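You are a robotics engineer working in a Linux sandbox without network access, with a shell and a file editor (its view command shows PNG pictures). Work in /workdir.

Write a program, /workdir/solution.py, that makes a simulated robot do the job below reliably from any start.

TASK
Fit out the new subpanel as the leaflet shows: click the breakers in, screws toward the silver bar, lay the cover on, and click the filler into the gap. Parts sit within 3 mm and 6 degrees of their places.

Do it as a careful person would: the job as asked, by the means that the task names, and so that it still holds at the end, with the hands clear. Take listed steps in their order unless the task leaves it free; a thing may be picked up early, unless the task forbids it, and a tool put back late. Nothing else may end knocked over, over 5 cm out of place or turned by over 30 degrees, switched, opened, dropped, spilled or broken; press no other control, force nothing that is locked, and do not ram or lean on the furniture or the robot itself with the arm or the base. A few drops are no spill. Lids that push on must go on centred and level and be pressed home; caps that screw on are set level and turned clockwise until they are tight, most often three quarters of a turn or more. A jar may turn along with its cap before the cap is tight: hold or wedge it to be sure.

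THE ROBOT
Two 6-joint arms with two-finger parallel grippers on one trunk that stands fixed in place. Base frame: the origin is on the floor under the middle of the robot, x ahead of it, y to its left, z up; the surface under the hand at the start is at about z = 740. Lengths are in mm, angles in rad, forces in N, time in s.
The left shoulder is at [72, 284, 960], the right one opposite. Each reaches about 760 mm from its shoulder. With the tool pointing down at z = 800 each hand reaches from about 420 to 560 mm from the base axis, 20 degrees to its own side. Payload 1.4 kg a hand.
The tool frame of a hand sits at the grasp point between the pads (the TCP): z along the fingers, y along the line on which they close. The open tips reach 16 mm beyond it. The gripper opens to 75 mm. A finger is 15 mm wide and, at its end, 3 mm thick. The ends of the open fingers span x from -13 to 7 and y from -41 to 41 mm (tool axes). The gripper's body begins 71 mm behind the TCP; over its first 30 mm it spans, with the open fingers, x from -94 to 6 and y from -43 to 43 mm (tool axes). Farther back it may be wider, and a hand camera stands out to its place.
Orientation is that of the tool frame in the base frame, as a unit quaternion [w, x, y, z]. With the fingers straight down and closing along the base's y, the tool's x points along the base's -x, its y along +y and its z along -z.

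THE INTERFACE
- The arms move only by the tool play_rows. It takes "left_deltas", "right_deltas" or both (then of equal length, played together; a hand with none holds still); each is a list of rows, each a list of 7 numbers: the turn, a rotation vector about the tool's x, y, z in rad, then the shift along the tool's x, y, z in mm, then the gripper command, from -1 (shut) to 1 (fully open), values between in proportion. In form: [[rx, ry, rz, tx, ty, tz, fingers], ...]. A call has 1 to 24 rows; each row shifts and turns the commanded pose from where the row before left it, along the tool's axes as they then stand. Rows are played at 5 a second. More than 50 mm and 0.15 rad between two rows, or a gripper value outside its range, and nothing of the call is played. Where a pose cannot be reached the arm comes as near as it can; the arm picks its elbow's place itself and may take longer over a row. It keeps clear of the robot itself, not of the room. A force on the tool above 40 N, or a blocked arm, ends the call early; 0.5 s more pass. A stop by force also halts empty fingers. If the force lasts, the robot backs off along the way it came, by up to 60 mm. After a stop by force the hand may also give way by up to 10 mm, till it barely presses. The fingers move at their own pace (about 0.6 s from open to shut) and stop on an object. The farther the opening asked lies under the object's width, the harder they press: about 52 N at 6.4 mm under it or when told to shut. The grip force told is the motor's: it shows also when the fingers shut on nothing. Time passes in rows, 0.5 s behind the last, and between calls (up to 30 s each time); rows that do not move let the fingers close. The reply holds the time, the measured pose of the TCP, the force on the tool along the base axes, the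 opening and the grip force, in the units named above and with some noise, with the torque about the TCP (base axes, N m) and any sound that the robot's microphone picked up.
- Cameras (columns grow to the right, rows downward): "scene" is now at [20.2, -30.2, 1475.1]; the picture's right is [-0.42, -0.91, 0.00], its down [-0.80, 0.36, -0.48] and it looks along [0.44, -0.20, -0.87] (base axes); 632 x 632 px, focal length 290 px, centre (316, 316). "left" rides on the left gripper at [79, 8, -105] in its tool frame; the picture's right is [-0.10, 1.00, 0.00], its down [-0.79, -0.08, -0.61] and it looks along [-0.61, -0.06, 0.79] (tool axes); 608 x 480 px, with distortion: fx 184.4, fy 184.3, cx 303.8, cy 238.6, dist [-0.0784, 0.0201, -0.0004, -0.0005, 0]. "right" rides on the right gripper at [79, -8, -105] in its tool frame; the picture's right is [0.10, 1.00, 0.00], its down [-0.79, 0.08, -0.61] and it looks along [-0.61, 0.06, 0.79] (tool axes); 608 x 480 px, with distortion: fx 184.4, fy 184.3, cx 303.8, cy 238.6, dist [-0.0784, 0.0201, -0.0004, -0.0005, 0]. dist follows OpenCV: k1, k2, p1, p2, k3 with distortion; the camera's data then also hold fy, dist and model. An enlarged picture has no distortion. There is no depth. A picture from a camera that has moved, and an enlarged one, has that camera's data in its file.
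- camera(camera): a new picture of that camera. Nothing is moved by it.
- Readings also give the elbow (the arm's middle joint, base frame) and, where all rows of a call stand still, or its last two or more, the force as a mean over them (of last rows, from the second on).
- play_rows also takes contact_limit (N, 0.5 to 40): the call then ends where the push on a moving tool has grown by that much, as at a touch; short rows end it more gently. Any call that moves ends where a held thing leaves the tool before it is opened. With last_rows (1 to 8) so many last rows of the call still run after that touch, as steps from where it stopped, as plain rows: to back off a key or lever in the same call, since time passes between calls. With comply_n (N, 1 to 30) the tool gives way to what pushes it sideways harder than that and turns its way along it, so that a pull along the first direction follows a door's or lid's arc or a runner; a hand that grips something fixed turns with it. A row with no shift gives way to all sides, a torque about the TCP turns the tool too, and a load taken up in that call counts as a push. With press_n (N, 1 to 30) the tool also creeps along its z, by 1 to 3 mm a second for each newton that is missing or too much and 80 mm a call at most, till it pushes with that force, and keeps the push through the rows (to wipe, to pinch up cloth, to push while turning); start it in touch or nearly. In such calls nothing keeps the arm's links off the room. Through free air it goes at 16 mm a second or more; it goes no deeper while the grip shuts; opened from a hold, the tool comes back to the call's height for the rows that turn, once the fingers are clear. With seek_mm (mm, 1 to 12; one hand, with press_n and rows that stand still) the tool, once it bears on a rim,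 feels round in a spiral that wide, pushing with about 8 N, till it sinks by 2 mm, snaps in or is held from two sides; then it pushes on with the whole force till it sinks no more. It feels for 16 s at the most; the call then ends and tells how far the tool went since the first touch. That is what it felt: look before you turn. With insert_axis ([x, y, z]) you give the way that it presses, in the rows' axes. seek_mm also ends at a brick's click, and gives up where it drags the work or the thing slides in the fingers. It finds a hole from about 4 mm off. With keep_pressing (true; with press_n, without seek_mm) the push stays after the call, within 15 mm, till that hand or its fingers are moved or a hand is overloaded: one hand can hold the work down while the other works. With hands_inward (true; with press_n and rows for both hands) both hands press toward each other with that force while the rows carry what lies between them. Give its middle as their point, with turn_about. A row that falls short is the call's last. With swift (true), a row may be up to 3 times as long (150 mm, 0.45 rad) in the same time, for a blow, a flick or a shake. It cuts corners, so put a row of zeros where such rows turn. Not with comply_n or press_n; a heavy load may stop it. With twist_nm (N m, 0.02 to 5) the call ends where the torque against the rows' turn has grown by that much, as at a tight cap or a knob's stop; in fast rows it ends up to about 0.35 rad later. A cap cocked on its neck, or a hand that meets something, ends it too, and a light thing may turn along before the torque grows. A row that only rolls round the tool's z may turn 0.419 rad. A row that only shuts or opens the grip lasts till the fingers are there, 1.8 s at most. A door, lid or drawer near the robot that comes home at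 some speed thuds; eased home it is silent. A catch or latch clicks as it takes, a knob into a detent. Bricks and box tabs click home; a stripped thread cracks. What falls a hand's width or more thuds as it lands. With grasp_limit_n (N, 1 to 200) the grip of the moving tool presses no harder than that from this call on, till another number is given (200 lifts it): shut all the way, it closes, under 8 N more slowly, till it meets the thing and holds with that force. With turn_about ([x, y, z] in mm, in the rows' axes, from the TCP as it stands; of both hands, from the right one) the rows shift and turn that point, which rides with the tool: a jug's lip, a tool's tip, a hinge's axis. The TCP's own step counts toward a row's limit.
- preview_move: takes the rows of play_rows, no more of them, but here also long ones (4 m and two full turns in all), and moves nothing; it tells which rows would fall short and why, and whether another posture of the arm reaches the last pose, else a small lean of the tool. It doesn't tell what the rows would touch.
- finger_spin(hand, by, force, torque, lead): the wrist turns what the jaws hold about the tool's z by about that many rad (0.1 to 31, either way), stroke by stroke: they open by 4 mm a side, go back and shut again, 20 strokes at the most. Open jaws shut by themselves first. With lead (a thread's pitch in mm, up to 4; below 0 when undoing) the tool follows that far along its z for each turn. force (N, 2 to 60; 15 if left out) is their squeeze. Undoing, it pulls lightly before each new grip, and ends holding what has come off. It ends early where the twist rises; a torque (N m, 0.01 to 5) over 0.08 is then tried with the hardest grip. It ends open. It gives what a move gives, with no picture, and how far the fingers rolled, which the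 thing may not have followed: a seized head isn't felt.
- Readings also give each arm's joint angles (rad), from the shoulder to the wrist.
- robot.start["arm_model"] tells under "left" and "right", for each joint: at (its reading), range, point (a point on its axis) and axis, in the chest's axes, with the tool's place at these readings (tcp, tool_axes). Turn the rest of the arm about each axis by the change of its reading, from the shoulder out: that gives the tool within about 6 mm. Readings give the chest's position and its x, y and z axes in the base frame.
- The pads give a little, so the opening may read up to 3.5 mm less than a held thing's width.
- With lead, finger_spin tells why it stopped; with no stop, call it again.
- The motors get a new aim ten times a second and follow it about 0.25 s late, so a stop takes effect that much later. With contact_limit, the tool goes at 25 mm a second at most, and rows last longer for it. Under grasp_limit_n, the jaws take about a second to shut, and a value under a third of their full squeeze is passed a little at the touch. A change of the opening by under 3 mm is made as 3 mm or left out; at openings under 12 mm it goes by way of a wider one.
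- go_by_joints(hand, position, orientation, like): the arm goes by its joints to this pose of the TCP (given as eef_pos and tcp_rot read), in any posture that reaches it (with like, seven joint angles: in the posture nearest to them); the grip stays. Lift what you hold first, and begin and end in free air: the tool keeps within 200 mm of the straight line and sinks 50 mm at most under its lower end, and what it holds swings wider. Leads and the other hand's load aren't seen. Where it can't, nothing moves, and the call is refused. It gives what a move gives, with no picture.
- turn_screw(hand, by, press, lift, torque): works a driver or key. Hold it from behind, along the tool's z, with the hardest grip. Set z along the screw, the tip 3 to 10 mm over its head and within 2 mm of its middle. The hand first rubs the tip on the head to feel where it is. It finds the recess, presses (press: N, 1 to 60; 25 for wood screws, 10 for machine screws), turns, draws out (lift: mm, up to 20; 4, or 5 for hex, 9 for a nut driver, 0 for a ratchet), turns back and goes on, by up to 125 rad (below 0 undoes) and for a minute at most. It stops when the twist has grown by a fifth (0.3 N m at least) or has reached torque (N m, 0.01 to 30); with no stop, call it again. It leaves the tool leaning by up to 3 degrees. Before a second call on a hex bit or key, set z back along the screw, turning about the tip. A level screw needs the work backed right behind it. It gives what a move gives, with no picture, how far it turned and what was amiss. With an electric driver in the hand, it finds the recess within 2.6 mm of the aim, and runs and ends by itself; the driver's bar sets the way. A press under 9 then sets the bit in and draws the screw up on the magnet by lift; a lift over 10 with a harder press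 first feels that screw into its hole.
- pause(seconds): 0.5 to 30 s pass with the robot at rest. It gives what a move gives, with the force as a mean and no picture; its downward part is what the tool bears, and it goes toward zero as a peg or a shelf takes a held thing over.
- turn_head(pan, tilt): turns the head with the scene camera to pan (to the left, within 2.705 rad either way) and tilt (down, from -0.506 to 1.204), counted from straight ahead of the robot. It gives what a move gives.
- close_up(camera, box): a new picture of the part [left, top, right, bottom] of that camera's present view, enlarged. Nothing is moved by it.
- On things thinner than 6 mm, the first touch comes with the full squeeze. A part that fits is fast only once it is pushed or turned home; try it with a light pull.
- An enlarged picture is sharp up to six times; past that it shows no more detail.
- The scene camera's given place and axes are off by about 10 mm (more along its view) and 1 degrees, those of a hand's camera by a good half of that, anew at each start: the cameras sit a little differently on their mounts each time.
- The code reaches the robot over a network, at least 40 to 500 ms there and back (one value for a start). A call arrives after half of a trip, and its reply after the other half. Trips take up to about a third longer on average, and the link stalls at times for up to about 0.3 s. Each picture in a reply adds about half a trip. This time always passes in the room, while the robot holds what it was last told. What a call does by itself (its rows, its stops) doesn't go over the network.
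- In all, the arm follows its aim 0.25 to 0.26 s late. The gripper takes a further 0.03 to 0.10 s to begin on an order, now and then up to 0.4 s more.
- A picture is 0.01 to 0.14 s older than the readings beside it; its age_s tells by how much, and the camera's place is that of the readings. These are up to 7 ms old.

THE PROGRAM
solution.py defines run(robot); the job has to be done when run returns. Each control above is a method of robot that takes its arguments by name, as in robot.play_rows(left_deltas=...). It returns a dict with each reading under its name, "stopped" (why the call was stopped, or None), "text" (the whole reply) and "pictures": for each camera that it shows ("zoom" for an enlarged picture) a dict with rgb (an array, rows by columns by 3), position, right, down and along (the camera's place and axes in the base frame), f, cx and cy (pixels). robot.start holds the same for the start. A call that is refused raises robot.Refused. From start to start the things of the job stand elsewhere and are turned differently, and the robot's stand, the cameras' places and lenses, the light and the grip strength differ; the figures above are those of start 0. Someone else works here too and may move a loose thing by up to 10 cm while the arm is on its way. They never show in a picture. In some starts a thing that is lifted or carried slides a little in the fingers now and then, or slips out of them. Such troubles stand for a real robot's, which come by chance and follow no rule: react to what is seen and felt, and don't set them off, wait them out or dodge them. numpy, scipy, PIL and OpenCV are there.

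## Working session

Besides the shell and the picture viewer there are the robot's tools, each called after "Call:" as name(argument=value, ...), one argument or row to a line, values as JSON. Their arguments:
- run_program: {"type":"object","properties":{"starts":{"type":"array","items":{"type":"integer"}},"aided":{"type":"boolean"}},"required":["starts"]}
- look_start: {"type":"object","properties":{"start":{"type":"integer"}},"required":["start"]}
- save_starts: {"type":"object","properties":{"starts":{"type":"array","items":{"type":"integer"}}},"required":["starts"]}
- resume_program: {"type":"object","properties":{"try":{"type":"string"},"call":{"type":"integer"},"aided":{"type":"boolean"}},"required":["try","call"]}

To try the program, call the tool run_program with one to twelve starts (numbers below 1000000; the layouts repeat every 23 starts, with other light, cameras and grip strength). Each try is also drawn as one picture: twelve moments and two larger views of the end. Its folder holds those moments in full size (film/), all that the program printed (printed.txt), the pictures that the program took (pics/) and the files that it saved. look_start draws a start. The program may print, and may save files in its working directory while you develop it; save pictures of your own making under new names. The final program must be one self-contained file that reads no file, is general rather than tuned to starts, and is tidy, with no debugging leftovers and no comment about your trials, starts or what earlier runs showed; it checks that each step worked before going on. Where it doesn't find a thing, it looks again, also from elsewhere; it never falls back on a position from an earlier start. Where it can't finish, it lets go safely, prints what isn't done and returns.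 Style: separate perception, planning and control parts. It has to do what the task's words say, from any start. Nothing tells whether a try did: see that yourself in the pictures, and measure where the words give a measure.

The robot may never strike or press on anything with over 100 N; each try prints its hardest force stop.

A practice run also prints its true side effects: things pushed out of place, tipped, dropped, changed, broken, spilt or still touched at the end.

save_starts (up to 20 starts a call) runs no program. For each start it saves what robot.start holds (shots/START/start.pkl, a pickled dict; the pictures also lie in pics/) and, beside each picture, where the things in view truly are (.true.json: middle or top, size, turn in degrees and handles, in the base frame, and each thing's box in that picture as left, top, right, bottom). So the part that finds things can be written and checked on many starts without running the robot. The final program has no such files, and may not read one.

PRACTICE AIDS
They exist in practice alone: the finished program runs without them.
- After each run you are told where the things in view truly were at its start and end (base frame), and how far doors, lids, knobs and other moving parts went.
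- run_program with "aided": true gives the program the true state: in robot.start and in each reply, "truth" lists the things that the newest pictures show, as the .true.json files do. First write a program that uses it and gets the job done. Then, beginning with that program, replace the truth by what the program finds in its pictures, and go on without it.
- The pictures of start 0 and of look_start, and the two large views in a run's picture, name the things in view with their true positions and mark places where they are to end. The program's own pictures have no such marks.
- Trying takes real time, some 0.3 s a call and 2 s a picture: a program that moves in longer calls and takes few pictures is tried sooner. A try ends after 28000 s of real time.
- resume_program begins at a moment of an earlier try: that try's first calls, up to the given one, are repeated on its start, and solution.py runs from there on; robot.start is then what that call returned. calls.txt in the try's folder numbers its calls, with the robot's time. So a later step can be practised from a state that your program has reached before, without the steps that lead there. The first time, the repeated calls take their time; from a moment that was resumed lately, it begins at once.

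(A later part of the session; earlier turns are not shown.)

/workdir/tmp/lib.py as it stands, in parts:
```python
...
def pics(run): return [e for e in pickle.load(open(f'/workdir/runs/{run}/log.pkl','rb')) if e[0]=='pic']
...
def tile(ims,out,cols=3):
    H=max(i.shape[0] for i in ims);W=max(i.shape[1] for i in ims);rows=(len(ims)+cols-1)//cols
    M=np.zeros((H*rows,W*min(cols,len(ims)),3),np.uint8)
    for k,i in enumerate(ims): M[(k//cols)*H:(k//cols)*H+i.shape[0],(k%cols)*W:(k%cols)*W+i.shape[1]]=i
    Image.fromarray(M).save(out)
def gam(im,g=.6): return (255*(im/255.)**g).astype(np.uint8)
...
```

```bash
cd /workdir; ls; ls src tmp runs; wc -l src/* tmp/*.py; cat src/a_geom.py src/b_kin.py
```

```text
mont.py
pics
runs
shots
solution.py
src
start0
tmp
runs:
002_start1
003_start7
004_start0
004_start11
004_start3
004_start4
004_start5
004_start8
005_start8
006_start7
007_start5
007_start8

src:
a_geom.py
b_kin.py
c_track.py

tmp:
a.png
b.png
br.pkl
fing.pkl
lib.py
p.py
pan.pkl
pan2.pkl
probe_base.py
t.py
t1.py
   75 src/a_geom.py
  100 src/b_kin.py
  298 src/c_track.py
   59 tmp/lib.py
   18 tmp/p.py
   44 tmp/probe_base.py
   30 tmp/t.py
   13 tmp/t1.py
  637 total
import cv2
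import numpy as np
from scipy import ndimage
from scipy.spatial.transform import Rotation

# ======================================================================================
# Geometry
# ======================================================================================

EX, EY, EZ = np.eye(3)


def unit(v):
    v = np.asarray(v, float)
    return v / np.maximum(np.linalg.norm(v, axis=-1, keepdims=True), 1e-12)


def rot(vector):
    return Rotation.from_rotvec(vector).as_matrix()


def rotvec(matrix):
    return Rotation.from_matrix(matrix).as_rotvec()


def rot_x(degrees):
    return rot(np.radians(degrees) * EX)


def rot_y(degrees):
    return rot(np.radians(degrees) * EY)


def rot_z(degrees):
    return rot(np.radians(degrees) * EZ)


def pose(R=None, p=None):
    T = np.eye(4)
    if R is not None:
        T[:3, :3] = R
    if p is not None:
        T[:3, 3] = p
    return T


def inv(T):
    return pose(T[:3, :3].T, -T[:3, :3].T @ T[:3, 3])


def apply(T, points):
    return np.asarray(points, float) @ T[:3, :3].T + T[:3, 3]


def shifted(T, step):
    return pose(T[:3, :3], T[:3, 3] + step)


def raised(T, height):
    return shifted(T, height * EZ)


def gap(A, B):
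    """Distance (mm) and angle (degrees) between two poses."""
    return (np.linalg.norm(A[:3, 3] - B[:3, 3]),
            np.degrees(np.linalg.norm(rotvec(A[:3, :3].T @ B[:3, :3]))))


def blend(A, B, t):
    turn = rotvec(A[:3, :3].T @ B[:3, :3])
    return pose(A[:3, :3] @ rot(turn * t), A[:3, 3] + t * (B[:3, 3] - A[:3, 3]))


def wrap(angle):
    return (angle + np.pi) % (2 * np.pi) - np.pi
# ======================================================================================
# Kinematics
# ======================================================================================

def signed_angle(a, b, axis):
    return np.arctan2(np.sum(np.cross(a, b) * axis, -1), np.sum(a * b, -1))


class Kinematics:
    """One arm: a base yaw, three parallel pitch joints, a wrist yaw and a roll."""

    JOINTS = [0, 1, 3, 4, 5, 6]

    def __init__(self, model, chest):
        pick = lambda key: np.array(model[key], float)[self.JOINTS]
        self.q0, self.limits = pick("at"), pick("range")
        self.points = pick("point") + chest
        self.axes = unit(pick("axis"))
        u, _, vt = np.linalg.svd(np.array(model["tool_axes"], float).T)
        self.tool0 = pose(u @ vt, np.array(model["tcp"]) + chest)
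        base, shoulder, elbow, wrist, yaw, roll = self.points
        self.base = base
        normal = self.axes[1]
        radial = np.cross(normal, EZ)
        centre = roll + self.axes[5] * ((yaw - roll) @ self.axes[5])
        self.centre_in_tool = apply(inv(self.tool0), centre)
        flat = lambda v: np.array([v @ radial, v[2]])
        slope = lambda v: np.arctan2(-v[1], v[0])
        self.shoulder = np.array([(shoulder - base) @ radial, shoulder[2]])
        links = [flat(elbow - shoulder), flat(wrist - elbow), flat(centre - wrist)]
        self.lengths = [np.linalg.norm(v) for v in links]
        self.reference = np.zeros(6)
        self.signs = np.ones(6)
        stem = unit(centre - wrist)
        self.signs[0] = self.axes[0][2]
        self.signs[4] = np.sign(self.axes[4] @ np.cross(stem, normal))
        self.signs[5] = np.sign(self.axes[5] @ self.tool0[:3, 2])
        self.reference = self.inverse(self.tool0[None], raw=True)[0][0]
        self.azimuth0 = self.reference[0]

    def frames(self, q):
        """Motion of each link away from the model's own posture."""
        T, out = np.eye(4), []
        for point, axis, change in zip(self.points, self.axes, np.asarray(q) - self.q0):
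            R = rot(axis * change)
            T = T @ pose(R, point - R @ point)
            out.append(T)
        return out

    def forward(self, q):
        return self.frames(q)[-1] @ self.tool0

    def jacobian(self, q):
        """Shift of the tool (3 rows) and its turn (3 rows) for each joint."""
        frames = self.frames(q)
        tcp = (frames[-1] @ self.tool0)[:3, 3]
        J = np.zeros((6, 6))
        for k, T in enumerate(frames):
            axis = T[:3, :3] @ self.axes[k]
            J[:3, k] = np.cross(axis, tcp - apply(T, self.points[k]))
            J[3:, k] = axis
        return J

    def inverse(self, poses, raw=False):
        """Elbow-up joint angles, spare reach (mm) and skeleton for a stack of poses."""
        R, p = poses[:, :3, :3], poses[:, :3, 3]
        centre = p + R @ self.centre_in_tool
        away = centre - self.base
        azimuth = np.arctan2(away[:, 1], away[:, 0])
        radial = np.stack([np.cos(azimuth), np.sin(azimuth), 0 * azimuth], -1)
        normal = np.cross(EZ, radial)
        along = R[:, :, 2]
        sideways = np.sum(along * normal, -1)
        stem = unit(along - sideways[:, None] * normal)
        wrist = centre - self.lengths[2] * stem
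        r = np.sum((wrist - self.base) * radial, -1) - self.shoulder[0]
        h = wrist[:, 2] - self.shoulder[1]
        a, b = self.lengths[:2]
        span = np.hypot(r, h)
        d = np.clip(span, abs(a - b) + 1, a + b - 1e-6)
        upper = np.arctan2(-h, r) - np.arccos((a * a + d * d - b * b) / (2 * a * d))
        bend = np.pi - np.arccos((a * a + b * b - d * d) / (2 * a * b))
        pitch = np.arctan2(-stem[:, 2], np.sum(stem * radial, -1))
        hinge = np.cross(stem, normal)
        angles = np.stack([azimuth, upper, bend, wrap(pitch - upper - bend),
                           np.arcsin(np.clip(sideways, -1, 1)),
                           signed_angle(-hinge, R[:, :, 0], along)], -1)
        if raw:
            return angles, None
        change = angles - self.reference
        q = self.q0 + self.signs * change
        q[:, 5] = wrap(q[:, 5])
        shoulder = self.base + radial * self.shoulder[0]
        shoulder[:, 2] = self.shoulder[1]
        elbow = shoulder + a * (radial * np.cos(upper)[:, None] - EZ * np.sin(upper)[:, None])
        return q, a + b - span, np.stack([shoulder, elbow, wrist, centre], 1)

    def spare_turn(self, q):
        """Least distance (rad) of any joint from its stop."""
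        return np.minimum(q - self.limits[:, 0], self.limits[:, 1] - q).min(-1)
```

```bash
cd /workdir; cat src/c_track.py; cat tmp/probe_base.py; cat tmp/lib.py
```

```text
# ======================================================================================
# Perception: pictures, shapes and the fitting of a shape's edges to a picture
# ======================================================================================

class View:
    """A picture and the camera that took it."""

    def __init__(self, picture, T=None):
        self.rgb = picture["rgb"]
        self.height, self.width = self.rgb.shape[:2]
        self.f = np.array([picture["f"], picture.get("fy", picture["f"])], float)
        self.centre = np.array([picture["cx"], picture["cy"]], float) - 0.5
        self.dist = np.array(picture.get("dist", np.zeros(5)), float)
        u, _, vt = np.linalg.svd(np.stack([picture[k] for k in ("right", "down", "along")], 1))
        self.told = pose(u @ vt, picture["position"])
        self.T = self.told if T is None else T
        self.tone = cv2.GaussianBlur(np.log(self.rgb.astype(np.float32) + 24), (0, 0), 0.7)

    def pixels(self, local):
        """Pixels of points given in the camera's own frame."""
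        xy = local[..., :2] / np.maximum(local[..., 2:], 1e-3)
        if self.dist.any():
            k1, k2, p1, p2, _ = self.dist
            x, y = xy[..., 0], xy[..., 1]
            r2 = x * x + y * y
            scale = 1 + k1 * r2 + k2 * r2 * r2
            xy = np.stack([x * scale + 2 * p1 * x * y + p2 * (r2 + 2 * x * x),
                           y * scale + p1 * (r2 + 2 * y * y) + 2 * p2 * x * y], -1)
        return xy * self.f + self.centre

    def project(self, points):
        return self.pixels(apply(inv(self.T), points))

    def inside(self, pixels, margin=2):
        return ((pixels >= margin) & (pixels <= np.array([self.width, self.height]) - 1 - margin)).all(-1)

    def on_plane(self, pixels, height):
        """Where the rays through undistorted pixels meet a level plane."""
        xy = (np.asarray(pixels, float) - self.centre) / self.f
        rays = np.concatenate([xy, np.ones_like(xy[..., :1])], -1) @ self.T[:3, :3].T
        return self.T[:3, 3] + rays * (height - self.T[2, 3]) / rays[..., 2:]

    def sample(self, image, pixels):
        flat = np.asarray(pixels, np.float32).reshape(-1, 2)
        rows = -(-len(flat) // 1024)
        grid = np.resize(flat, (max(rows, 1), 1024, 2))
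        values = cv2.remap(image, grid, None, cv2.INTER_LINEAR, borderMode=cv2.BORDER_REPLICATE)
        values = values.reshape(grid.shape[0] * 1024, -1)[:len(flat)]
        return values.reshape(np.shape(pixels)[:-1] + image.shape[2:])


class Block:
    """A box with edges bevelled along x, y, z. Trust weighs its edges in a fit; at 0 it only hides."""

    def __init__(self, x, y, z, bevel=0.0, trust=1.0, frame=None):
        self.low, self.high = np.array([x, y, z], float).T
        self.bevel, self.trust = np.broadcast_to(bevel, 3), trust
        self.frame = np.eye(4) if frame is None else frame
        self.middle = apply(self.frame, (self.low + self.high) / 2)
        self.half = (self.high - self.low) / 2
        self.axes = self.frame[:3, :3]

    def depth(self, points):
        """Signed distance of points from the box."""
        d = np.abs((points - self.middle) @ self.axes) - self.half
        return np.linalg.norm(np.maximum(d, 0), axis=-1) + np.minimum(d.max(-1), 0)

    def planes(self):
        normals = np.concatenate([self.axes.T, -self.axes.T])
        return np.column_stack([normals, normals @ self.middle + np.tile(self.half, 2)])

    def corners(self):
        signs = np.array([[a, b, c] for a in (-1, 1) for b in (-1, 1) for c in (-1, 1)])
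        return self.middle + (signs * self.half) @ self.axes.T


def patch(x, y, z, trust=1.0, side=1):
    """The outline of a flat mark; one of x, y, z is a single number and names its plane."""
    spans = [np.broadcast_to(np.array(v, float), 2) for v in (x, y, z)]
    flat = int(np.argmin([abs(s[1] - s[0]) for s in spans]))
    a, b = [k for k in range(3) if k != flat]
    corners = np.zeros((4, 3))
    corners[:, flat] = spans[flat][0]
    corners[:, a], corners[:, b] = spans[a][[0, 1, 1, 0]], spans[b][[0, 0, 1, 1]]
    return [(corners[k], corners[(k + 1) % 4], side * np.eye(3)[flat], trust) for k in range(4)]


class Shape:
    """A rigid thing made of blocks and marks, with points spread along its edges."""

    def __init__(self, blocks, marks=(), spacing=4.0):
        self.blocks, self.spacing = blocks, spacing
        self.solids = np.array([b.planes() for b in blocks])
        self.corners = np.concatenate([b.corners() for b in blocks])
        rows = []
        for block in blocks:
            if block.trust:
                rows += self.block_edges(block)
        for start, end, normal, trust in marks:
            rows += [(p, unit(end - start), normal, normal, 0, trust) for p in self.spread(start, end)]
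        self.points, self.tangents, self.face_a, self.face_b, self.bevel, self.trust = (
            np.array(column, float) for column in zip(*rows))

    def spread(self, start, end):
        count = max(1, round(np.linalg.norm(end - start) / self.spacing))
        return start + np.outer((np.arange(count) + 0.5) / count, end - start)

    def depth(self, points):
        return np.min([b.depth(points) for b in self.blocks], 0)

    def block_edges(self, block):
        rows = []
        for k in range(3):
            i, j = (k + 1) % 3, (k + 2) % 3
            along = block.axes[:, k]
            if block.half[k] < 2:
                continue
            for a in (block.axes[:, i], -block.axes[:, i]):
                for b in (block.axes[:, j], -block.axes[:, j]):
                    middle = block.middle + a * block.half[i] + b * block.half[j]
                    points = self.spread(middle - along * block.half[k], middle + along * block.half[k])
                    beside_a, beside_b, beyond = (self.depth(points + 0.2 * d) < 0 for d in (a - b, b - a, a + b))
                    for p, sa, sb, sc in zip(points, beside_a, beside_b, beyond):
                        if not (sa or sb or sc):
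                            rows.append((p, along, a, b, block.bevel[k], block.trust))
                        elif sc and sa != sb:
                            face = a if sb else b
                            rows.append((p + 0.05 * (face - (b if sb else a)), along, face, face, 0, 0.3 * block.trust))
        return rows

    def edges_seen(self, eye, solids=None):
        """Indices, places and weights of the edge points that an eye in the shape's frame sees."""
        toward = unit(eye - self.points)
        a, b = np.sum(toward * self.face_a, 1), np.sum(toward * self.face_b, 1)
        front = np.maximum(a, b) > 0.03
        both = np.minimum(a, b) > 0.03
        share = np.where(both, 0.5, ((a > b) == (a + b > 0)).astype(float))[:, None]
        points = self.points - self.bevel[:, None] * (share * self.face_a + (1 - share) * self.face_b)
        index = np.flatnonzero(front)
        starts = (self.points + 0.15 * (self.face_a + self.face_b))[index]
        hidden = blocked(starts, eye, self.solids)
        if solids is not None and len(solids):
            hidden |= blocked(starts, eye, solids)
        index = index[~hidden]
        weights = self.trust * np.where(both & (self.bevel > 0), 0.5, 1.0)
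        return index, points[index], weights[index]


def moved_solids(solids, T, grow=0.0):
    normals = solids[..., :3] @ T[:3, :3].T
    return np.concatenate([normals, (solids[..., 3] + normals @ T[:3, 3] + grow)[..., None]], -1)


def blocked(points, eye, solids):
    """Whether the line from each point to the eye runs through one of the convex solids."""
    normals, offsets = solids[..., :3].astype(np.float32), solids[..., 3].astype(np.float32)
    out_start = np.einsum("skd,pd->psk", normals, points.astype(np.float32), optimize=True) - offsets
    out_eye = normals @ eye.astype(np.float32) - offsets
    change = out_start - out_eye
    t = out_start / np.where(np.abs(change) < 1e-6, 1e-6, change)
    enter = np.where(change > -1e-6, t, 0).max(-1)
    leave = np.where(change <= -1e-6, t, 1).min(-1)
    return (np.maximum(enter, 0) < np.minimum(leave, 1)).any(-1)


class Edges:
    """The visible edge points of a shape at one pose, and the picture's edges across each."""

    def __init__(self, view, shape, T, reach, solids=None):
        self.view = view
        to_shape = inv(T)
        others = None if solids is None or not len(solids) else moved_solids(solids, to_shape)
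        index, points, weights = shape.edges_seen(apply(to_shape, view.T[:3, 3]), others)
        local = inv(view.T) @ T
        here = apply(local, points)
        pixels = view.pixels(here)
        along = view.pixels(apply(local, points + 0.5 * shape.tangents[index])) - pixels
        length = 2 * shape.spacing * np.linalg.norm(along, axis=1)
        keep = (here[:, 2] > 25) & view.inside(pixels) & (length > 0.8)
        self.index, self.points, self.pixels = index[keep], points[keep], pixels[keep]
        self.weights = weights[keep] * np.minimum(length[keep] / 4, 1)
        self.along, self.length = unit(along[keep]), length[keep]
        self.across = self.along[:, ::-1] * [-1, 1]
        self.reach = reach

    def search(self, choices=4):
        """Offsets (px) and strengths (0 to 1) of the strongest edges across each point."""
        steps = np.arange(-self.reach - 2, self.reach + 3, dtype=float)
        spread = np.linspace(-0.5, 0.5, 5) * np.clip(self.length, 3, 12)[:, None]
        grid = (self.pixels[:, None, None] + steps[:, None, None] * self.across[:, None, None]
                + spread[:, None, :, None] * self.along[:, None, None])
        profile = np.sort(self.view.sample(self.view.tone, grid), 2)[:, :, 1:-1].mean(2)
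        slope = np.linalg.norm(profile[:, 2:] - profile[:, :-2], axis=-1)
        left, middle, right = slope[:, :-2], slope[:, 1:-1], slope[:, 2:]
        peaks = np.where((middle > left) & (middle >= right), middle, 0)
        shift = 0.5 * (left - right) / np.minimum(left - 2 * middle + right, -1e-6)
        best = np.argsort(-peaks, 1)[:, :choices]
        offsets = np.take_along_axis(steps[2:-2] + np.clip(shift, -0.5, 0.5), best, 1)
        peaks = np.take_along_axis(peaks, best, 1)
        return offsets, peaks ** 2 / (peaks ** 2 + 0.14 ** 2)

    def offsets(self, T):
        return np.sum((self.view.project(apply(T, self.points)) - self.pixels) * self.across, 1)


def nudged(T, step, pivot):
    """T shifted by step[:3] and turned by step[3:] about the pivot, both in the outer frame."""
    R = rot(step[3:])
    return pose(R, pivot + step[:3] - R @ pivot) @ T


class Fit:
    """A fitted pose, the share of the shape's edges that were found, and how firmly it is fixed."""

    def __init__(self, T, score, support, information):
        self.T, self.score, self.support, self.information = T, score, support, information


def fit_shape(views, shape, T, freedom, reaches=(12, 5, 3), solids=None, pivot=None, prior=None):
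    """Refine a pose. The rows of freedom are the allowed shifts and turns, each one spread long."""
    freedom = np.asarray(freedom, float)
    prior = T if prior is None else prior
    pivot = apply(T, shape.corners.mean(0)) if pivot is None else pivot
    place = lambda x: nudged(prior, x @ freedom, pivot)
    turn = T[:3, :3] @ prior[:3, :3].T
    offset = np.concatenate([T[:3, 3] - pivot - turn @ (prior[:3, 3] - pivot), rotvec(turn)])
    x = np.linalg.lstsq(freedom.T, offset, rcond=None)[0]
    identity = np.eye(len(x))
    for reach in reaches:
        T = place(x)
        sets = [Edges(view, shape, T, reach, solids) for view in views]
        sets = [s for s in sets if len(s.points)]
        if not sets:
            return Fit(prior, 0.0, 0.0, identity)
        found, strength = (np.concatenate(c) for c in zip(*(s.search() for s in sets)))
        weights = np.concatenate([s.weights for s in sets])
        predict = lambda y: np.concatenate([s.offsets(place(y)) for s in sets])
        J = np.stack([(predict(x + 1e-2 * e) - predict(x)) / 1e-2 for e in identity], 1)
        start = x.copy()
        for width in np.geomspace(0.55 * reach, max(0.2 * reach, 0.7), 7):
            miss = found - (J @ (x - start))[:, None]
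            belief = strength * np.exp(-0.5 * (miss / width) ** 2)
            share = belief / (belief.sum(1, keepdims=True) + 0.15) * weights[:, None] / width ** 2
            information = (J.T * share.sum(1)) @ J + identity
            x = x + np.linalg.solve(information, J.T @ (share * miss).sum(1) - x)
    miss = found - (J @ (x - start))[:, None]
    hits = (strength * np.exp(-0.5 * (miss / 1.3) ** 2)).max(1)
    return Fit(place(x), hits @ weights / weights.sum(), hits @ weights, information)


def freedom(shift=(0, 0, 0), turn=(0, 0, 0), axes=np.eye(3)):
    """Allowed shifts (mm) along and turns (degrees) about the columns of axes."""
    shift, turn = np.broadcast_to(shift, 3), np.radians(np.broadcast_to(turn, 3))
    rows = [np.r_[s * a, 0, 0, 0] for s, a in zip(shift, axes.T) if s]
    return np.array(rows + [np.r_[0, 0, 0, t * a] for t, a in zip(turn, axes.T) if t])


class EdgeMaps:
    """A shrunk picture's edges sorted by direction, to try many poses of a shape quickly."""

    BINS = 12

    def __init__(self, view, shrink):
        self.view, self.shrink = view, shrink
        small = cv2.GaussianBlur(view.tone, (0, 0), 0.35 * shrink)[::shrink, ::shrink]
        dx, dy = cv2.Sobel(small, -1, 1, 0) / 4, cv2.Sobel(small, -1, 0, 1) / 4
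        xx, yy, xy = (dx * dx).sum(2), (dy * dy).sum(2), (dx * dy).sum(2)
        power = np.hypot(xx - yy, 2 * xy)
        direction = np.arctan2(2 * xy, xx - yy)
        strength = power / (power + 0.2 ** 2)
        self.maps = np.array([
            cv2.GaussianBlur(strength * np.maximum(np.cos(direction - 2 * np.pi * k / self.BINS), 0) ** 3,
                             (0, 0), 0.8) for k in range(self.BINS)], np.float32)

    def best_shifts(self, shape, poses, span, solids=None, normal=None):
        """Each pose, slid by up to span pixels to where it fits best, with its score; best first."""
        view, n = self.view, int(np.ceil(span / self.shrink))
        padded = np.pad(self.maps, ((0, 0), (n, n + 1), (n, n + 1)))
        windows = np.lib.stride_tricks.sliding_window_view(padded, (2 * n + 1, 2 * n + 1), (1, 2))
        results = []
        for T in poses:
            edges = Edges(view, shape, T, 0, solids)
            if edges.weights.sum() < 4:
                continue
            every = slice(None, None, 1 + len(edges.points) // 300)
            column, row = np.round(edges.pixels[every] / self.shrink).astype(int).T
            angle = np.arctan2(edges.across[every, 1], edges.across[every, 0])
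            bins = np.round(angle / np.pi * self.BINS).astype(int) % self.BINS
            weights = edges.weights[every].astype(np.float32)
            scores = np.tensordot(weights / weights.sum(), windows[bins, row, column], 1)
            dv, du = np.unravel_index(scores.argmax(), scores.shape)
            middle = apply(T, edges.points.mean(0))
            plane = view.T[:3, 2] if normal is None else normal
            sideways = np.linalg.svd(plane[None])[2][1:]
            per_mm = view.project(middle + sideways) - view.project(middle)
            step = np.linalg.solve(per_mm.T, (np.array([du, dv]) - n) * self.shrink) @ sideways
            results.append((float(scores.max()), shifted(T, step)))
        return sorted(results, key=lambda r: -r[0])
import pickle
np.set_printoptions(precision=2,suppress=True,linewidth=200)
def quat_R(q):
    return Rotation.from_quat([q[1],q[2],q[3],q[0]]).as_matrix()
DOWN=np.diag([-1.,1,-1])
class P:
    def __init__(s,robot):
        s.r=robot; s.last=robot.start; s.log=[]
        s.K={h:Kinematics(robot.start['arm_model'][h],np.array(robot.start['chest position'])) for h in('left','right')}
        s.cmd={h:s.pose(h) for h in('left','right')}; s.g={'left':1.,'right':1.}
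    def pose(s,h): return pose(quat_R(s.last[h+'_tcp_rot']),s.last[h+'_eef_pos'])
    def q(s,h): return np.array(s.last[h+'_joint angles'])[[0,1,3,4,5,6]]
    def rows(s,h,rows,**kw):
        r=s.r.play_rows(**{h+'_deltas':[list(map(float,x)) for x in rows]},**kw); s.last=r
        s.log.append(('rows',h,rows,kw,{k:v for k,v in r.items() if k!='pictures'}))
        return r
    def go(s,h,T,g=None,step=40,hold=0,**kw):
        if g is not None: s.g[h]=g
        d,a=gap(s.cmd[h],T); n=max(1,int(np.ceil(max(d/step,a/7.5))))
        rows=[];A=s.cmd[h]
        for i in range(n):
            B=blend(s.cmd[h],T,(i+1)/n); D=inv(A)@B; rows.append([*rotvec(D[:3,:3]),*D[:3,3],s.g[h]]); A=B
        rows+=[[0,0,0,0,0,0,s.g[h]]]*hold
        for i in range(0,len(rows),24):
            r=s.rows(h,rows[i:i+24],**kw)
            if r['stopped']: print('STOP',r['stopped'])
        s.cmd[h]=T
        return r
    def err(s,h):
        M=s.pose(h);C=s.cmd[h]
        return M[:3,3]-C[:3,3], np.degrees(rotvec(M[:3,:3]@C[:3,:3].T))
    def shot(s,cam,box=None,tag=''):
        r=s.r.camera(camera=cam) if box is None else s.r.close_up(camera=cam,box=[float(b) for b in box])
        p=list(r['pictures'].values())[0]
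        s.log.append(('pic',cam,tag,p,r.get('truth'),{k:v for k,v in s.last.items() if k!='pictures'}))
        return p
    def zoom_at(s,cam,P0,Pw,half,tag=''):
        d=np.array(Pw,float)-P0['position']; x=d@P0['right']/(d@P0['along']); y=d@P0['down']/(d@P0['along'])
        k=P0.get('dist',[0,0]); r2=x*x+y*y; f=1+k[0]*r2+k[1]*r2*r2
        u=P0['cx']+P0['f']*x*f; v=P0['cy']+P0['f']*y*f
        H,W=P0['rgb'].shape[:2]; hv=half*H/W
        u=np.clip(u,half,W-half); v=np.clip(v,hv,H-hv)
        return s.shot(cam,[u-half,v-hv,u+half,v+hv],tag)
    def save(s): pickle.dump(s.log,open('log.pkl','wb'))
exec(open('/workdir/src/a_geom.py').read()); exec(open('/workdir/src/b_kin.py').read()); exec(open('/workdir/tmp/probe_base.py').read())
from PIL import Image
def pics(run): return [e for e in pickle.load(open(f'/workdir/runs/{run}/log.pkl','rb')) if e[0]=='pic']
def camT(p): return pose(np.stack([p['right'],p['down'],p['along']],1),p['position'])
def prj(p,P):
    d=apply(inv(camT(p)),P); return np.stack([p['cx']+p['f']*d[...,0]/d[...,2],p['cy']+p['f']*d[...,1]/d[...,2]],-1)
def tile(ims,out,cols=3):
    H=max(i.shape[0] for i in ims);W=max(i.shape[1] for i in ims);rows=(len(ims)+cols-1)//cols
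    M=np.zeros((H*rows,W*min(cols,len(ims)),3),np.uint8)
    for k,i in enumerate(ims): M[(k//cols)*H:(k//cols)*H+i.shape[0],(k%cols)*W:(k%cols)*W+i.shape[1]]=i
    Image.fromarray(M).save(out)
def gam(im,g=.6): return (255*(im/255.)**g).astype(np.uint8)
exec(open('/workdir/src/c_track.py').read())
def draw(view,shape,T,im=None,col=(0,255,0),solids=None,scale=1,g=.7):
    if im is None: im=cv2.resize(gam(view.rgb,g),None,fx=scale,fy=scale,interpolation=cv2.INTER_CUBIC)
    e=Edges(view,shape,T,3,solids)
    for p in e.pixels: cv2.circle(im,tuple(np.round(((p+.5)*scale-.5)*16).astype(int)),10,col,-1,cv2.LINE_AA,4)
    return im
def rectify(view,T,xr,yr,z,res=.5):
    X,Y=np.meshgrid(np.arange(xr[0],xr[1],res),np.arange(yr[1],yr[0],-res))
    P=apply(T,np.stack([X,Y,X*0+z],-1)); return view.sample(view.rgb,view.project(P))
def grid(im,xr,yr,res,step=10):
    im=im.copy(); o=im.copy()
    for x in range(int(np.ceil(xr[0]/step))*step,int(xr[1]),step):
        u=int(round((x-xr[0])/res)); cv2.line(o,(u,0),(u,im.shape[0]),(0,255,255),1)
        if x%(2*step)==0: cv2.putText(im,str(x),(u+1,10),0,.35,(255,0,255),1); cv2.putText(o,str(x),(u+1,10),0,.35,(255,0,255),1)
    for y in range(int(np.ceil(yr[0]/step))*step,int(yr[1]),step):
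        v=int(round((yr[1]-y)/res)); cv2.line(o,(0,v),(im.shape[1],v),(0,255,255),1)
        if y%(2*step)==0: cv2.putText(im,str(y),(1,v-1),0,.35,(255,0,255),1); cv2.putText(o,str(y),(1,v-1),0,.35,(255,0,255),1)
    return (.75*im+.25*o).astype(np.uint8)
def bundle(make,par,free,views,Ts,reaches=(8,5,3,3),solids=None,sig=2.0,quiet=False):
    par=dict(par); Ts=[T.copy() for T in Ts]
    for reach in reaches:
        sh=make(par); n=len(free); N=n+6*len(views)
        dsh=[]
        for k in free:
            for eps in (1e-3,-1e-3):
                s2=make({**par,k:par[k]+eps})
                if len(s2.points)==len(sh.points): break
            else: print('count',k); s2=sh
            dsh.append((s2.points-sh.points-(s2.bevel-sh.bevel)[:,None]*0)/eps)
        Js=[];F=[];S=[];W=[];piv=[]
        Fr=freedom(5,2)
        for i,(v,T) in enumerate(zip(views,Ts)):
            e=Edges(v,sh,T,reach,None if solids is None else solids[i]); f,s=e.search(); J=np.zeros((len(f),N)); pv=apply(T,sh.corners.mean(0)); piv.append(pv)
            for k in range(n):
                J[:,k]=np.sum((v.project(apply(T,e.points+dsh[k][e.index]*.01))-e.pixels)*e.across,1)/.01*sig
            for k in range(6): J[:,n+6*i+k]=e.offsets(nudged(T,Fr[k]*.01,pv))/.01
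            Js.append(J);F.append(f);S.append(s);W.append(e.weights)
        J,F,S,W=map(np.concatenate,(Js,F,S,W)); x=np.zeros(N)
        for width in np.geomspace(.55*reach,max(.2*reach,.7),8):
            miss=F-(J@x)[:,None]; b=S*np.exp(-.5*(miss/width)**2); sh_=b/(b.sum(1,keepdims=True)+.15)*W[:,None]/width**2
            H=(J.T*sh_.sum(1))@J+np.eye(N); x=x+np.linalg.solve(H,J.T@(sh_*miss).sum(1)-x)
        for k,name in enumerate(free): par[name]+=x[k]*sig
        Ts=[nudged(T,x[n+6*i:n+6*i+6]@Fr,piv[i]) for i,T in enumerate(Ts)]
    sd=np.sqrt(np.diag(np.linalg.inv(H)))[:n]*sig
    hits=(S*np.exp(-.5*(miss/1.3)**2)).max(1)
    print('score %.2f'%(hits@W/W.sum()),' '.join(f'{k}={par[k]:.2f}({s:.2f})' for k,s in zip(free,sd)))
    return par,Ts
```

View /workdir/start0/pics/000_scene.png

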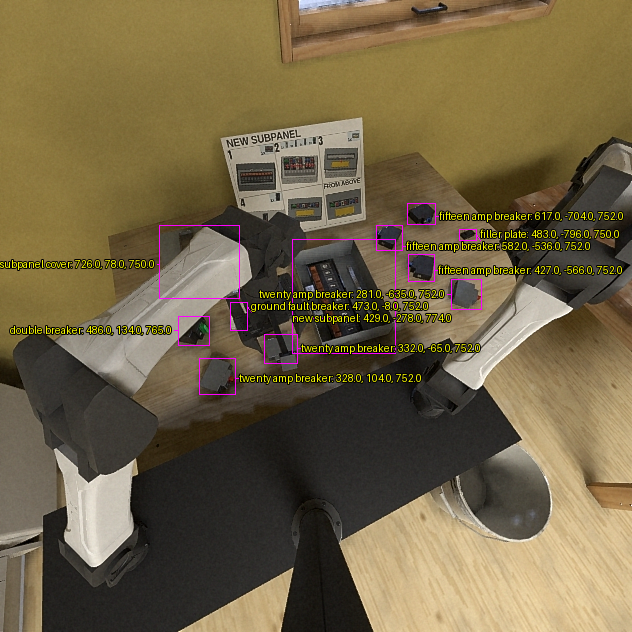

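```bash
cd /workdir; ls shots shots/0 shots/0/pics; cat shots/0/pics/000_scene.true.json | head -c 3500; echo; cat tmp/t1.py; cat tmp/p.py
```

```text
shots:
0
1
10
11
2
3
4
5
6
7
8
9

shots/0:
pics
start.pkl

shots/0/pics:
000_left.json
000_left.png
000_left.true.json
000_right.json
000_right.png
000_right.true.json
000_scene.json
000_scene.png
000_scene.true.json
{"time_s": 0.0, "things": [{"name": "new subpanel", "centre": [429.0, -278.0, 774.0], "size": [304.0, 200.0, 69.0], "yaw": -6.0, "tilt": 0, "foot_top_z": [740.0, 809.0], "box": [292, 239, 395, 353]}, {"name": "subpanel cover", "centre": [726.0, 78.0, 750.0], "size": [314.0, 210.0, 21.0], "yaw": -5.0, "tilt": 0, "foot_top_z": [740.0, 761.0], "box": [159, 225, 239, 298]}, {"name": "double breaker", "centre": [486.0, 134.0, 765.0], "size": [50.0, 76.0, 75.0], "yaw": -97.0, "tilt": 90, "foot_top_z": [740.0, 790.0], "box": [178, 316, 209, 345]}, {"name": "twenty amp breaker", "centre": [328.0, 104.0, 752.0], "size": [25.0, 76.0, 75.0], "yaw": -103.0, "tilt": 90, "foot_top_z": [740.0, 765.0], "box": [199, 358, 235, 394]}, {"name": "fifteen amp breaker", "centre": [582.0, -536.0, 752.0], "size": [25.0, 76.0, 75.0], "yaw": 64.0, "tilt": 90, "foot_top_z": [740.0, 765.0], "box": [376, 225, 402, 250]}, {"name": "ground fault breaker", "centre": [473.0, -8.0, 752.0], "size": [25.0, 76.0, 75.0], "yaw": -87.0, "tilt": 90, "foot_top_z": [740.0, 765.0], "box": [230, 302, 247, 330]}, {"name": "twenty amp breaker", "centre": [332.0, -65.0, 752.0], "size": [25.0, 76.0, 75.0], "yaw": -158.0, "tilt": 90, "foot_top_z": [740.0, 765.0], "box": [264, 334, 297, 363]}, {"name": "fifteen amp breaker", "centre": [617.0, -704.0, 752.0], "size": [25.0, 76.0, 75.0], "yaw": -145.0, "tilt": 90, "foot_top_z": [740.0, 765.0], "box": [407, 203,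 435, 224]}, {"name": "fifteen amp breaker", "centre": [427.0, -566.0, 752.0], "size": [25.0, 76.0, 75.0], "yaw": 78.0, "tilt": 90, "foot_top_z": [740.0, 765.0], "box": [408, 254, 434, 281]}, {"name": "twenty amp breaker", "centre": [281.0, -635.0, 752.0], "size": [25.0, 76.0, 75.0], "yaw": -108.0, "tilt": 90, "foot_top_z": [740.0, 765.0], "box": [451, 279, 481, 309]}, {"name": "filler plate", "centre": [483.0, -796.0, 750.0], "size": [25.0, 50.0, 20.0], "yaw": -177.0, "tilt": 0, "foot_top_z": [740.0, 760.0], "box": [459, 229, 476, 240]}]}
import pickle
exec(open('src/a_geom.py').read()); exec(open('src/b_kin.py').read())
np.set_printoptions(precision=3,suppress=True,linewidth=200)
rng=np.random.default_rng(0)
for s in [0,3,7]:
  d=pickle.load(open(f'shots/{s}/start.pkl','rb'))
  for h in ['left','right']:
    K=Kinematics(d['arm_model'][h],np.array(d['chest position']))
    print(K.lengths,K.centre_in_tool,K.shoulder,K.base,K.signs,K.reference,K.q0)
    Q=rng.uniform(K.limits[:,0]+.1,K.limits[:,1]-.1,(200,6)); Q[:,0]=rng.uniform(-1,1,200);Q[:,1]=rng.uniform(0,1.2,200);Q[:,2]=rng.uniform(.5,1.5,200)
    T=np.array([K.forward(q) for q in Q])
    q,sp,sk=K.inverse(T)
    print(np.percentile(np.abs(q-Q),90,axis=0))
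def camT(p): return pose(np.stack([p['right'],p['down'],p['along']],1),p['position'])
def run(robot):
    p=P(robot)
    S=robot.start['pictures']['scene']
    for h,y in(('left',250),('right',-300)):
        p.go(h,pose(DOWN,[400,y,930]))
        for g in (1,0,-.7):
            p.go(h,p.cmd[h],g=g,hold=3)
            p.shot(h,[204,170,404,328],tag='finger')
    for t in robot.start['truth']:
        if t['name'] in('subpanel cover','filler plate'):
            p.zoom_at('scene',S,t['centre'],70 if 'cover' in t['name'] else 53,tag=t['name'])
    h='left'; p.g[h]=1
    c=[t for t in robot.start['truth'] if 'cover' in t['name']][0]['centre']
    for dx,dy,tilt,yaw in((-160,0,30,0),(-200,-130,30,20),(-200,130,30,-20)):
        T=pose(rot_z(yaw)@rot_y(-tilt)@DOWN,[c[0]+dx,c[1]+dy,850]); print(p.K[h].inverse(T[None])[:2])
        p.go(h,T); p.shot(h,[104,20,504,336],tag='cover')
    p.save()
```

```bash
cd /workdir; cat > tmp/t.py <<'E'
exec(open('/workdir/tmp/lib.py').read())
L=pics('006_start7')
print([(i,e[1],e[2]) for i,e in enumerate(L)])
import json
for s in range(12):
    th=json.load(open(f'shots/{s}/pics/000_scene.true.json'))['things']
    out=[]
    for t in th:
        c=np.array(t['centre']); dl=np.hypot(c[0]-60,c[1]-300); dr=np.hypot(c[0]-60,c[1]+300)
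        out.append(f"{t['name'][:3]}{'L' if dl<dr else 'R'}{min(dl,dr):.0f}"+(f"({c[0]:.0f},{c[1]:.0f},y{t['yaw']:.0f})" if 'sub' in t['name'] else ''))
    print(s,' '.join(out))
d=pickle.load(open('shots/0/start.pkl','rb'))
print(np.degrees(np.array(d['arm_model']['left']['range'])).round(0).tolist())
E
python tmp/t.py
```

```text
[(0, 'scene', 'grip'), (1, 'scene', 'grip'), (2, 'scene', 'grip'), (3, 'right', 'twenty amp breaker'), (4, 'right', 'twenty amp breaker'), (5, 'right', 'twenty amp breaker'), (6, 'right', 'twenty amp breaker'), (7, 'right', 'twenty amp breaker'), (8, 'right', 'twenty amp breaker'), (9, 'left', 'double breaker'), (10, 'left', 'double breaker'), (11, 'left', 'double breaker'), (12, 'left', 'double breaker'), (13, 'left', 'double breaker'), (14, 'left', 'ground fault breaker'), (15, 'left', 'ground fault breaker'), (16, 'left', 'ground fault breaker'), (17, 'left', 'ground fault breaker'), (18, 'right', 'filler plate'), (19, 'right', 'filler plate'), (20, 'right', 'filler plate')]
0 newR370(429,-278,y-6) subL702(726,78,y-5) douL457 tweL332 fifR573 groR506 tweR359 fifR688 fifR453 tweR401 filR652
1 newR592(586,-29,y82) subL685(743,353,y-62) douL301 tweL427 fifR570 groL387 tweL409 fifR383 fifR398 tweR373 filR500
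2 newR350(395,-198,y-173) subL641(684,155,y110) douL388 tweL274 fifR289 groR407 tweL395 fifR595 fifR496 tweR410 filR459
3 newR583(591,-60,y-94) subL730(789,340,y135) douL359 tweL489 fifR419 groL281 tweL410 fifR349 fifR528 tweR553 filR460
4 newR542(553,-74,y-93) subL675(735,283,y-174) douL346 tweL340 fifR372 groL370 tweR412 fifR602 fifR329 tweR284 filR592
5 newR402(455,-227,y-10) subL732(776,146,y-95) douL438 tweR543 fifR603 groL477 tweL399 fifR502 fifR517 tweR452 filR730
6 newR582(578,-34,y-88) subL723(782,345,y74) douL377 tweL314 fifR345 groL437 tweL491 fifR581 fifR356 tweR444 filR586
7 newR517(543,-116,y86) subL622(681,338,y84) douL417 tweL285 fifR636 groL439 tweR402 fifR404 fifR398 tweR244 filR483
8 newR325(370,-201,y5) subL702(737,116,y117) douL453 tweR491 fifR430 groL475 tweR544 fifR443 fifR384 tweR316 filR654
9 newR586(595,-61,y-84) subL720(778,352,y-7) douL375 tweL309 fifL447 groL627 tweL438 fifR532 fifR416 tweR584 filR290
10 newR366(422,-249,y-7) subL674(725,192,y83) douL403 tweL281 fifR581 groL523 tweR329 fifR294 fifR508 tweR428 filR515
11 newR435(492,-245,y170) subL696(743,167,y23) douL347 tweR436 fifR675 groL428 tweL344 fifR334 fifR455 tweR542 filR625
[[-148.0, 173.0], [-88.0, 118.0], [0.0, 0.0], [2.0, 175.0], [-88.0, 88.0], [2.0, 178.0], [-118.0, 118.0]]
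```

```bash
cd /workdir; cat > tmp/t.py <<'E'
exec(open('/workdir/tmp/lib.py').read())
L=pics('006_start7')
tile([gam(L[i][3]['rgb'],.7) for i in (3,5,9,11,14,18)],'tmp/a.png',3)
E
python tmp/t.py
```

```text
(no output)
```

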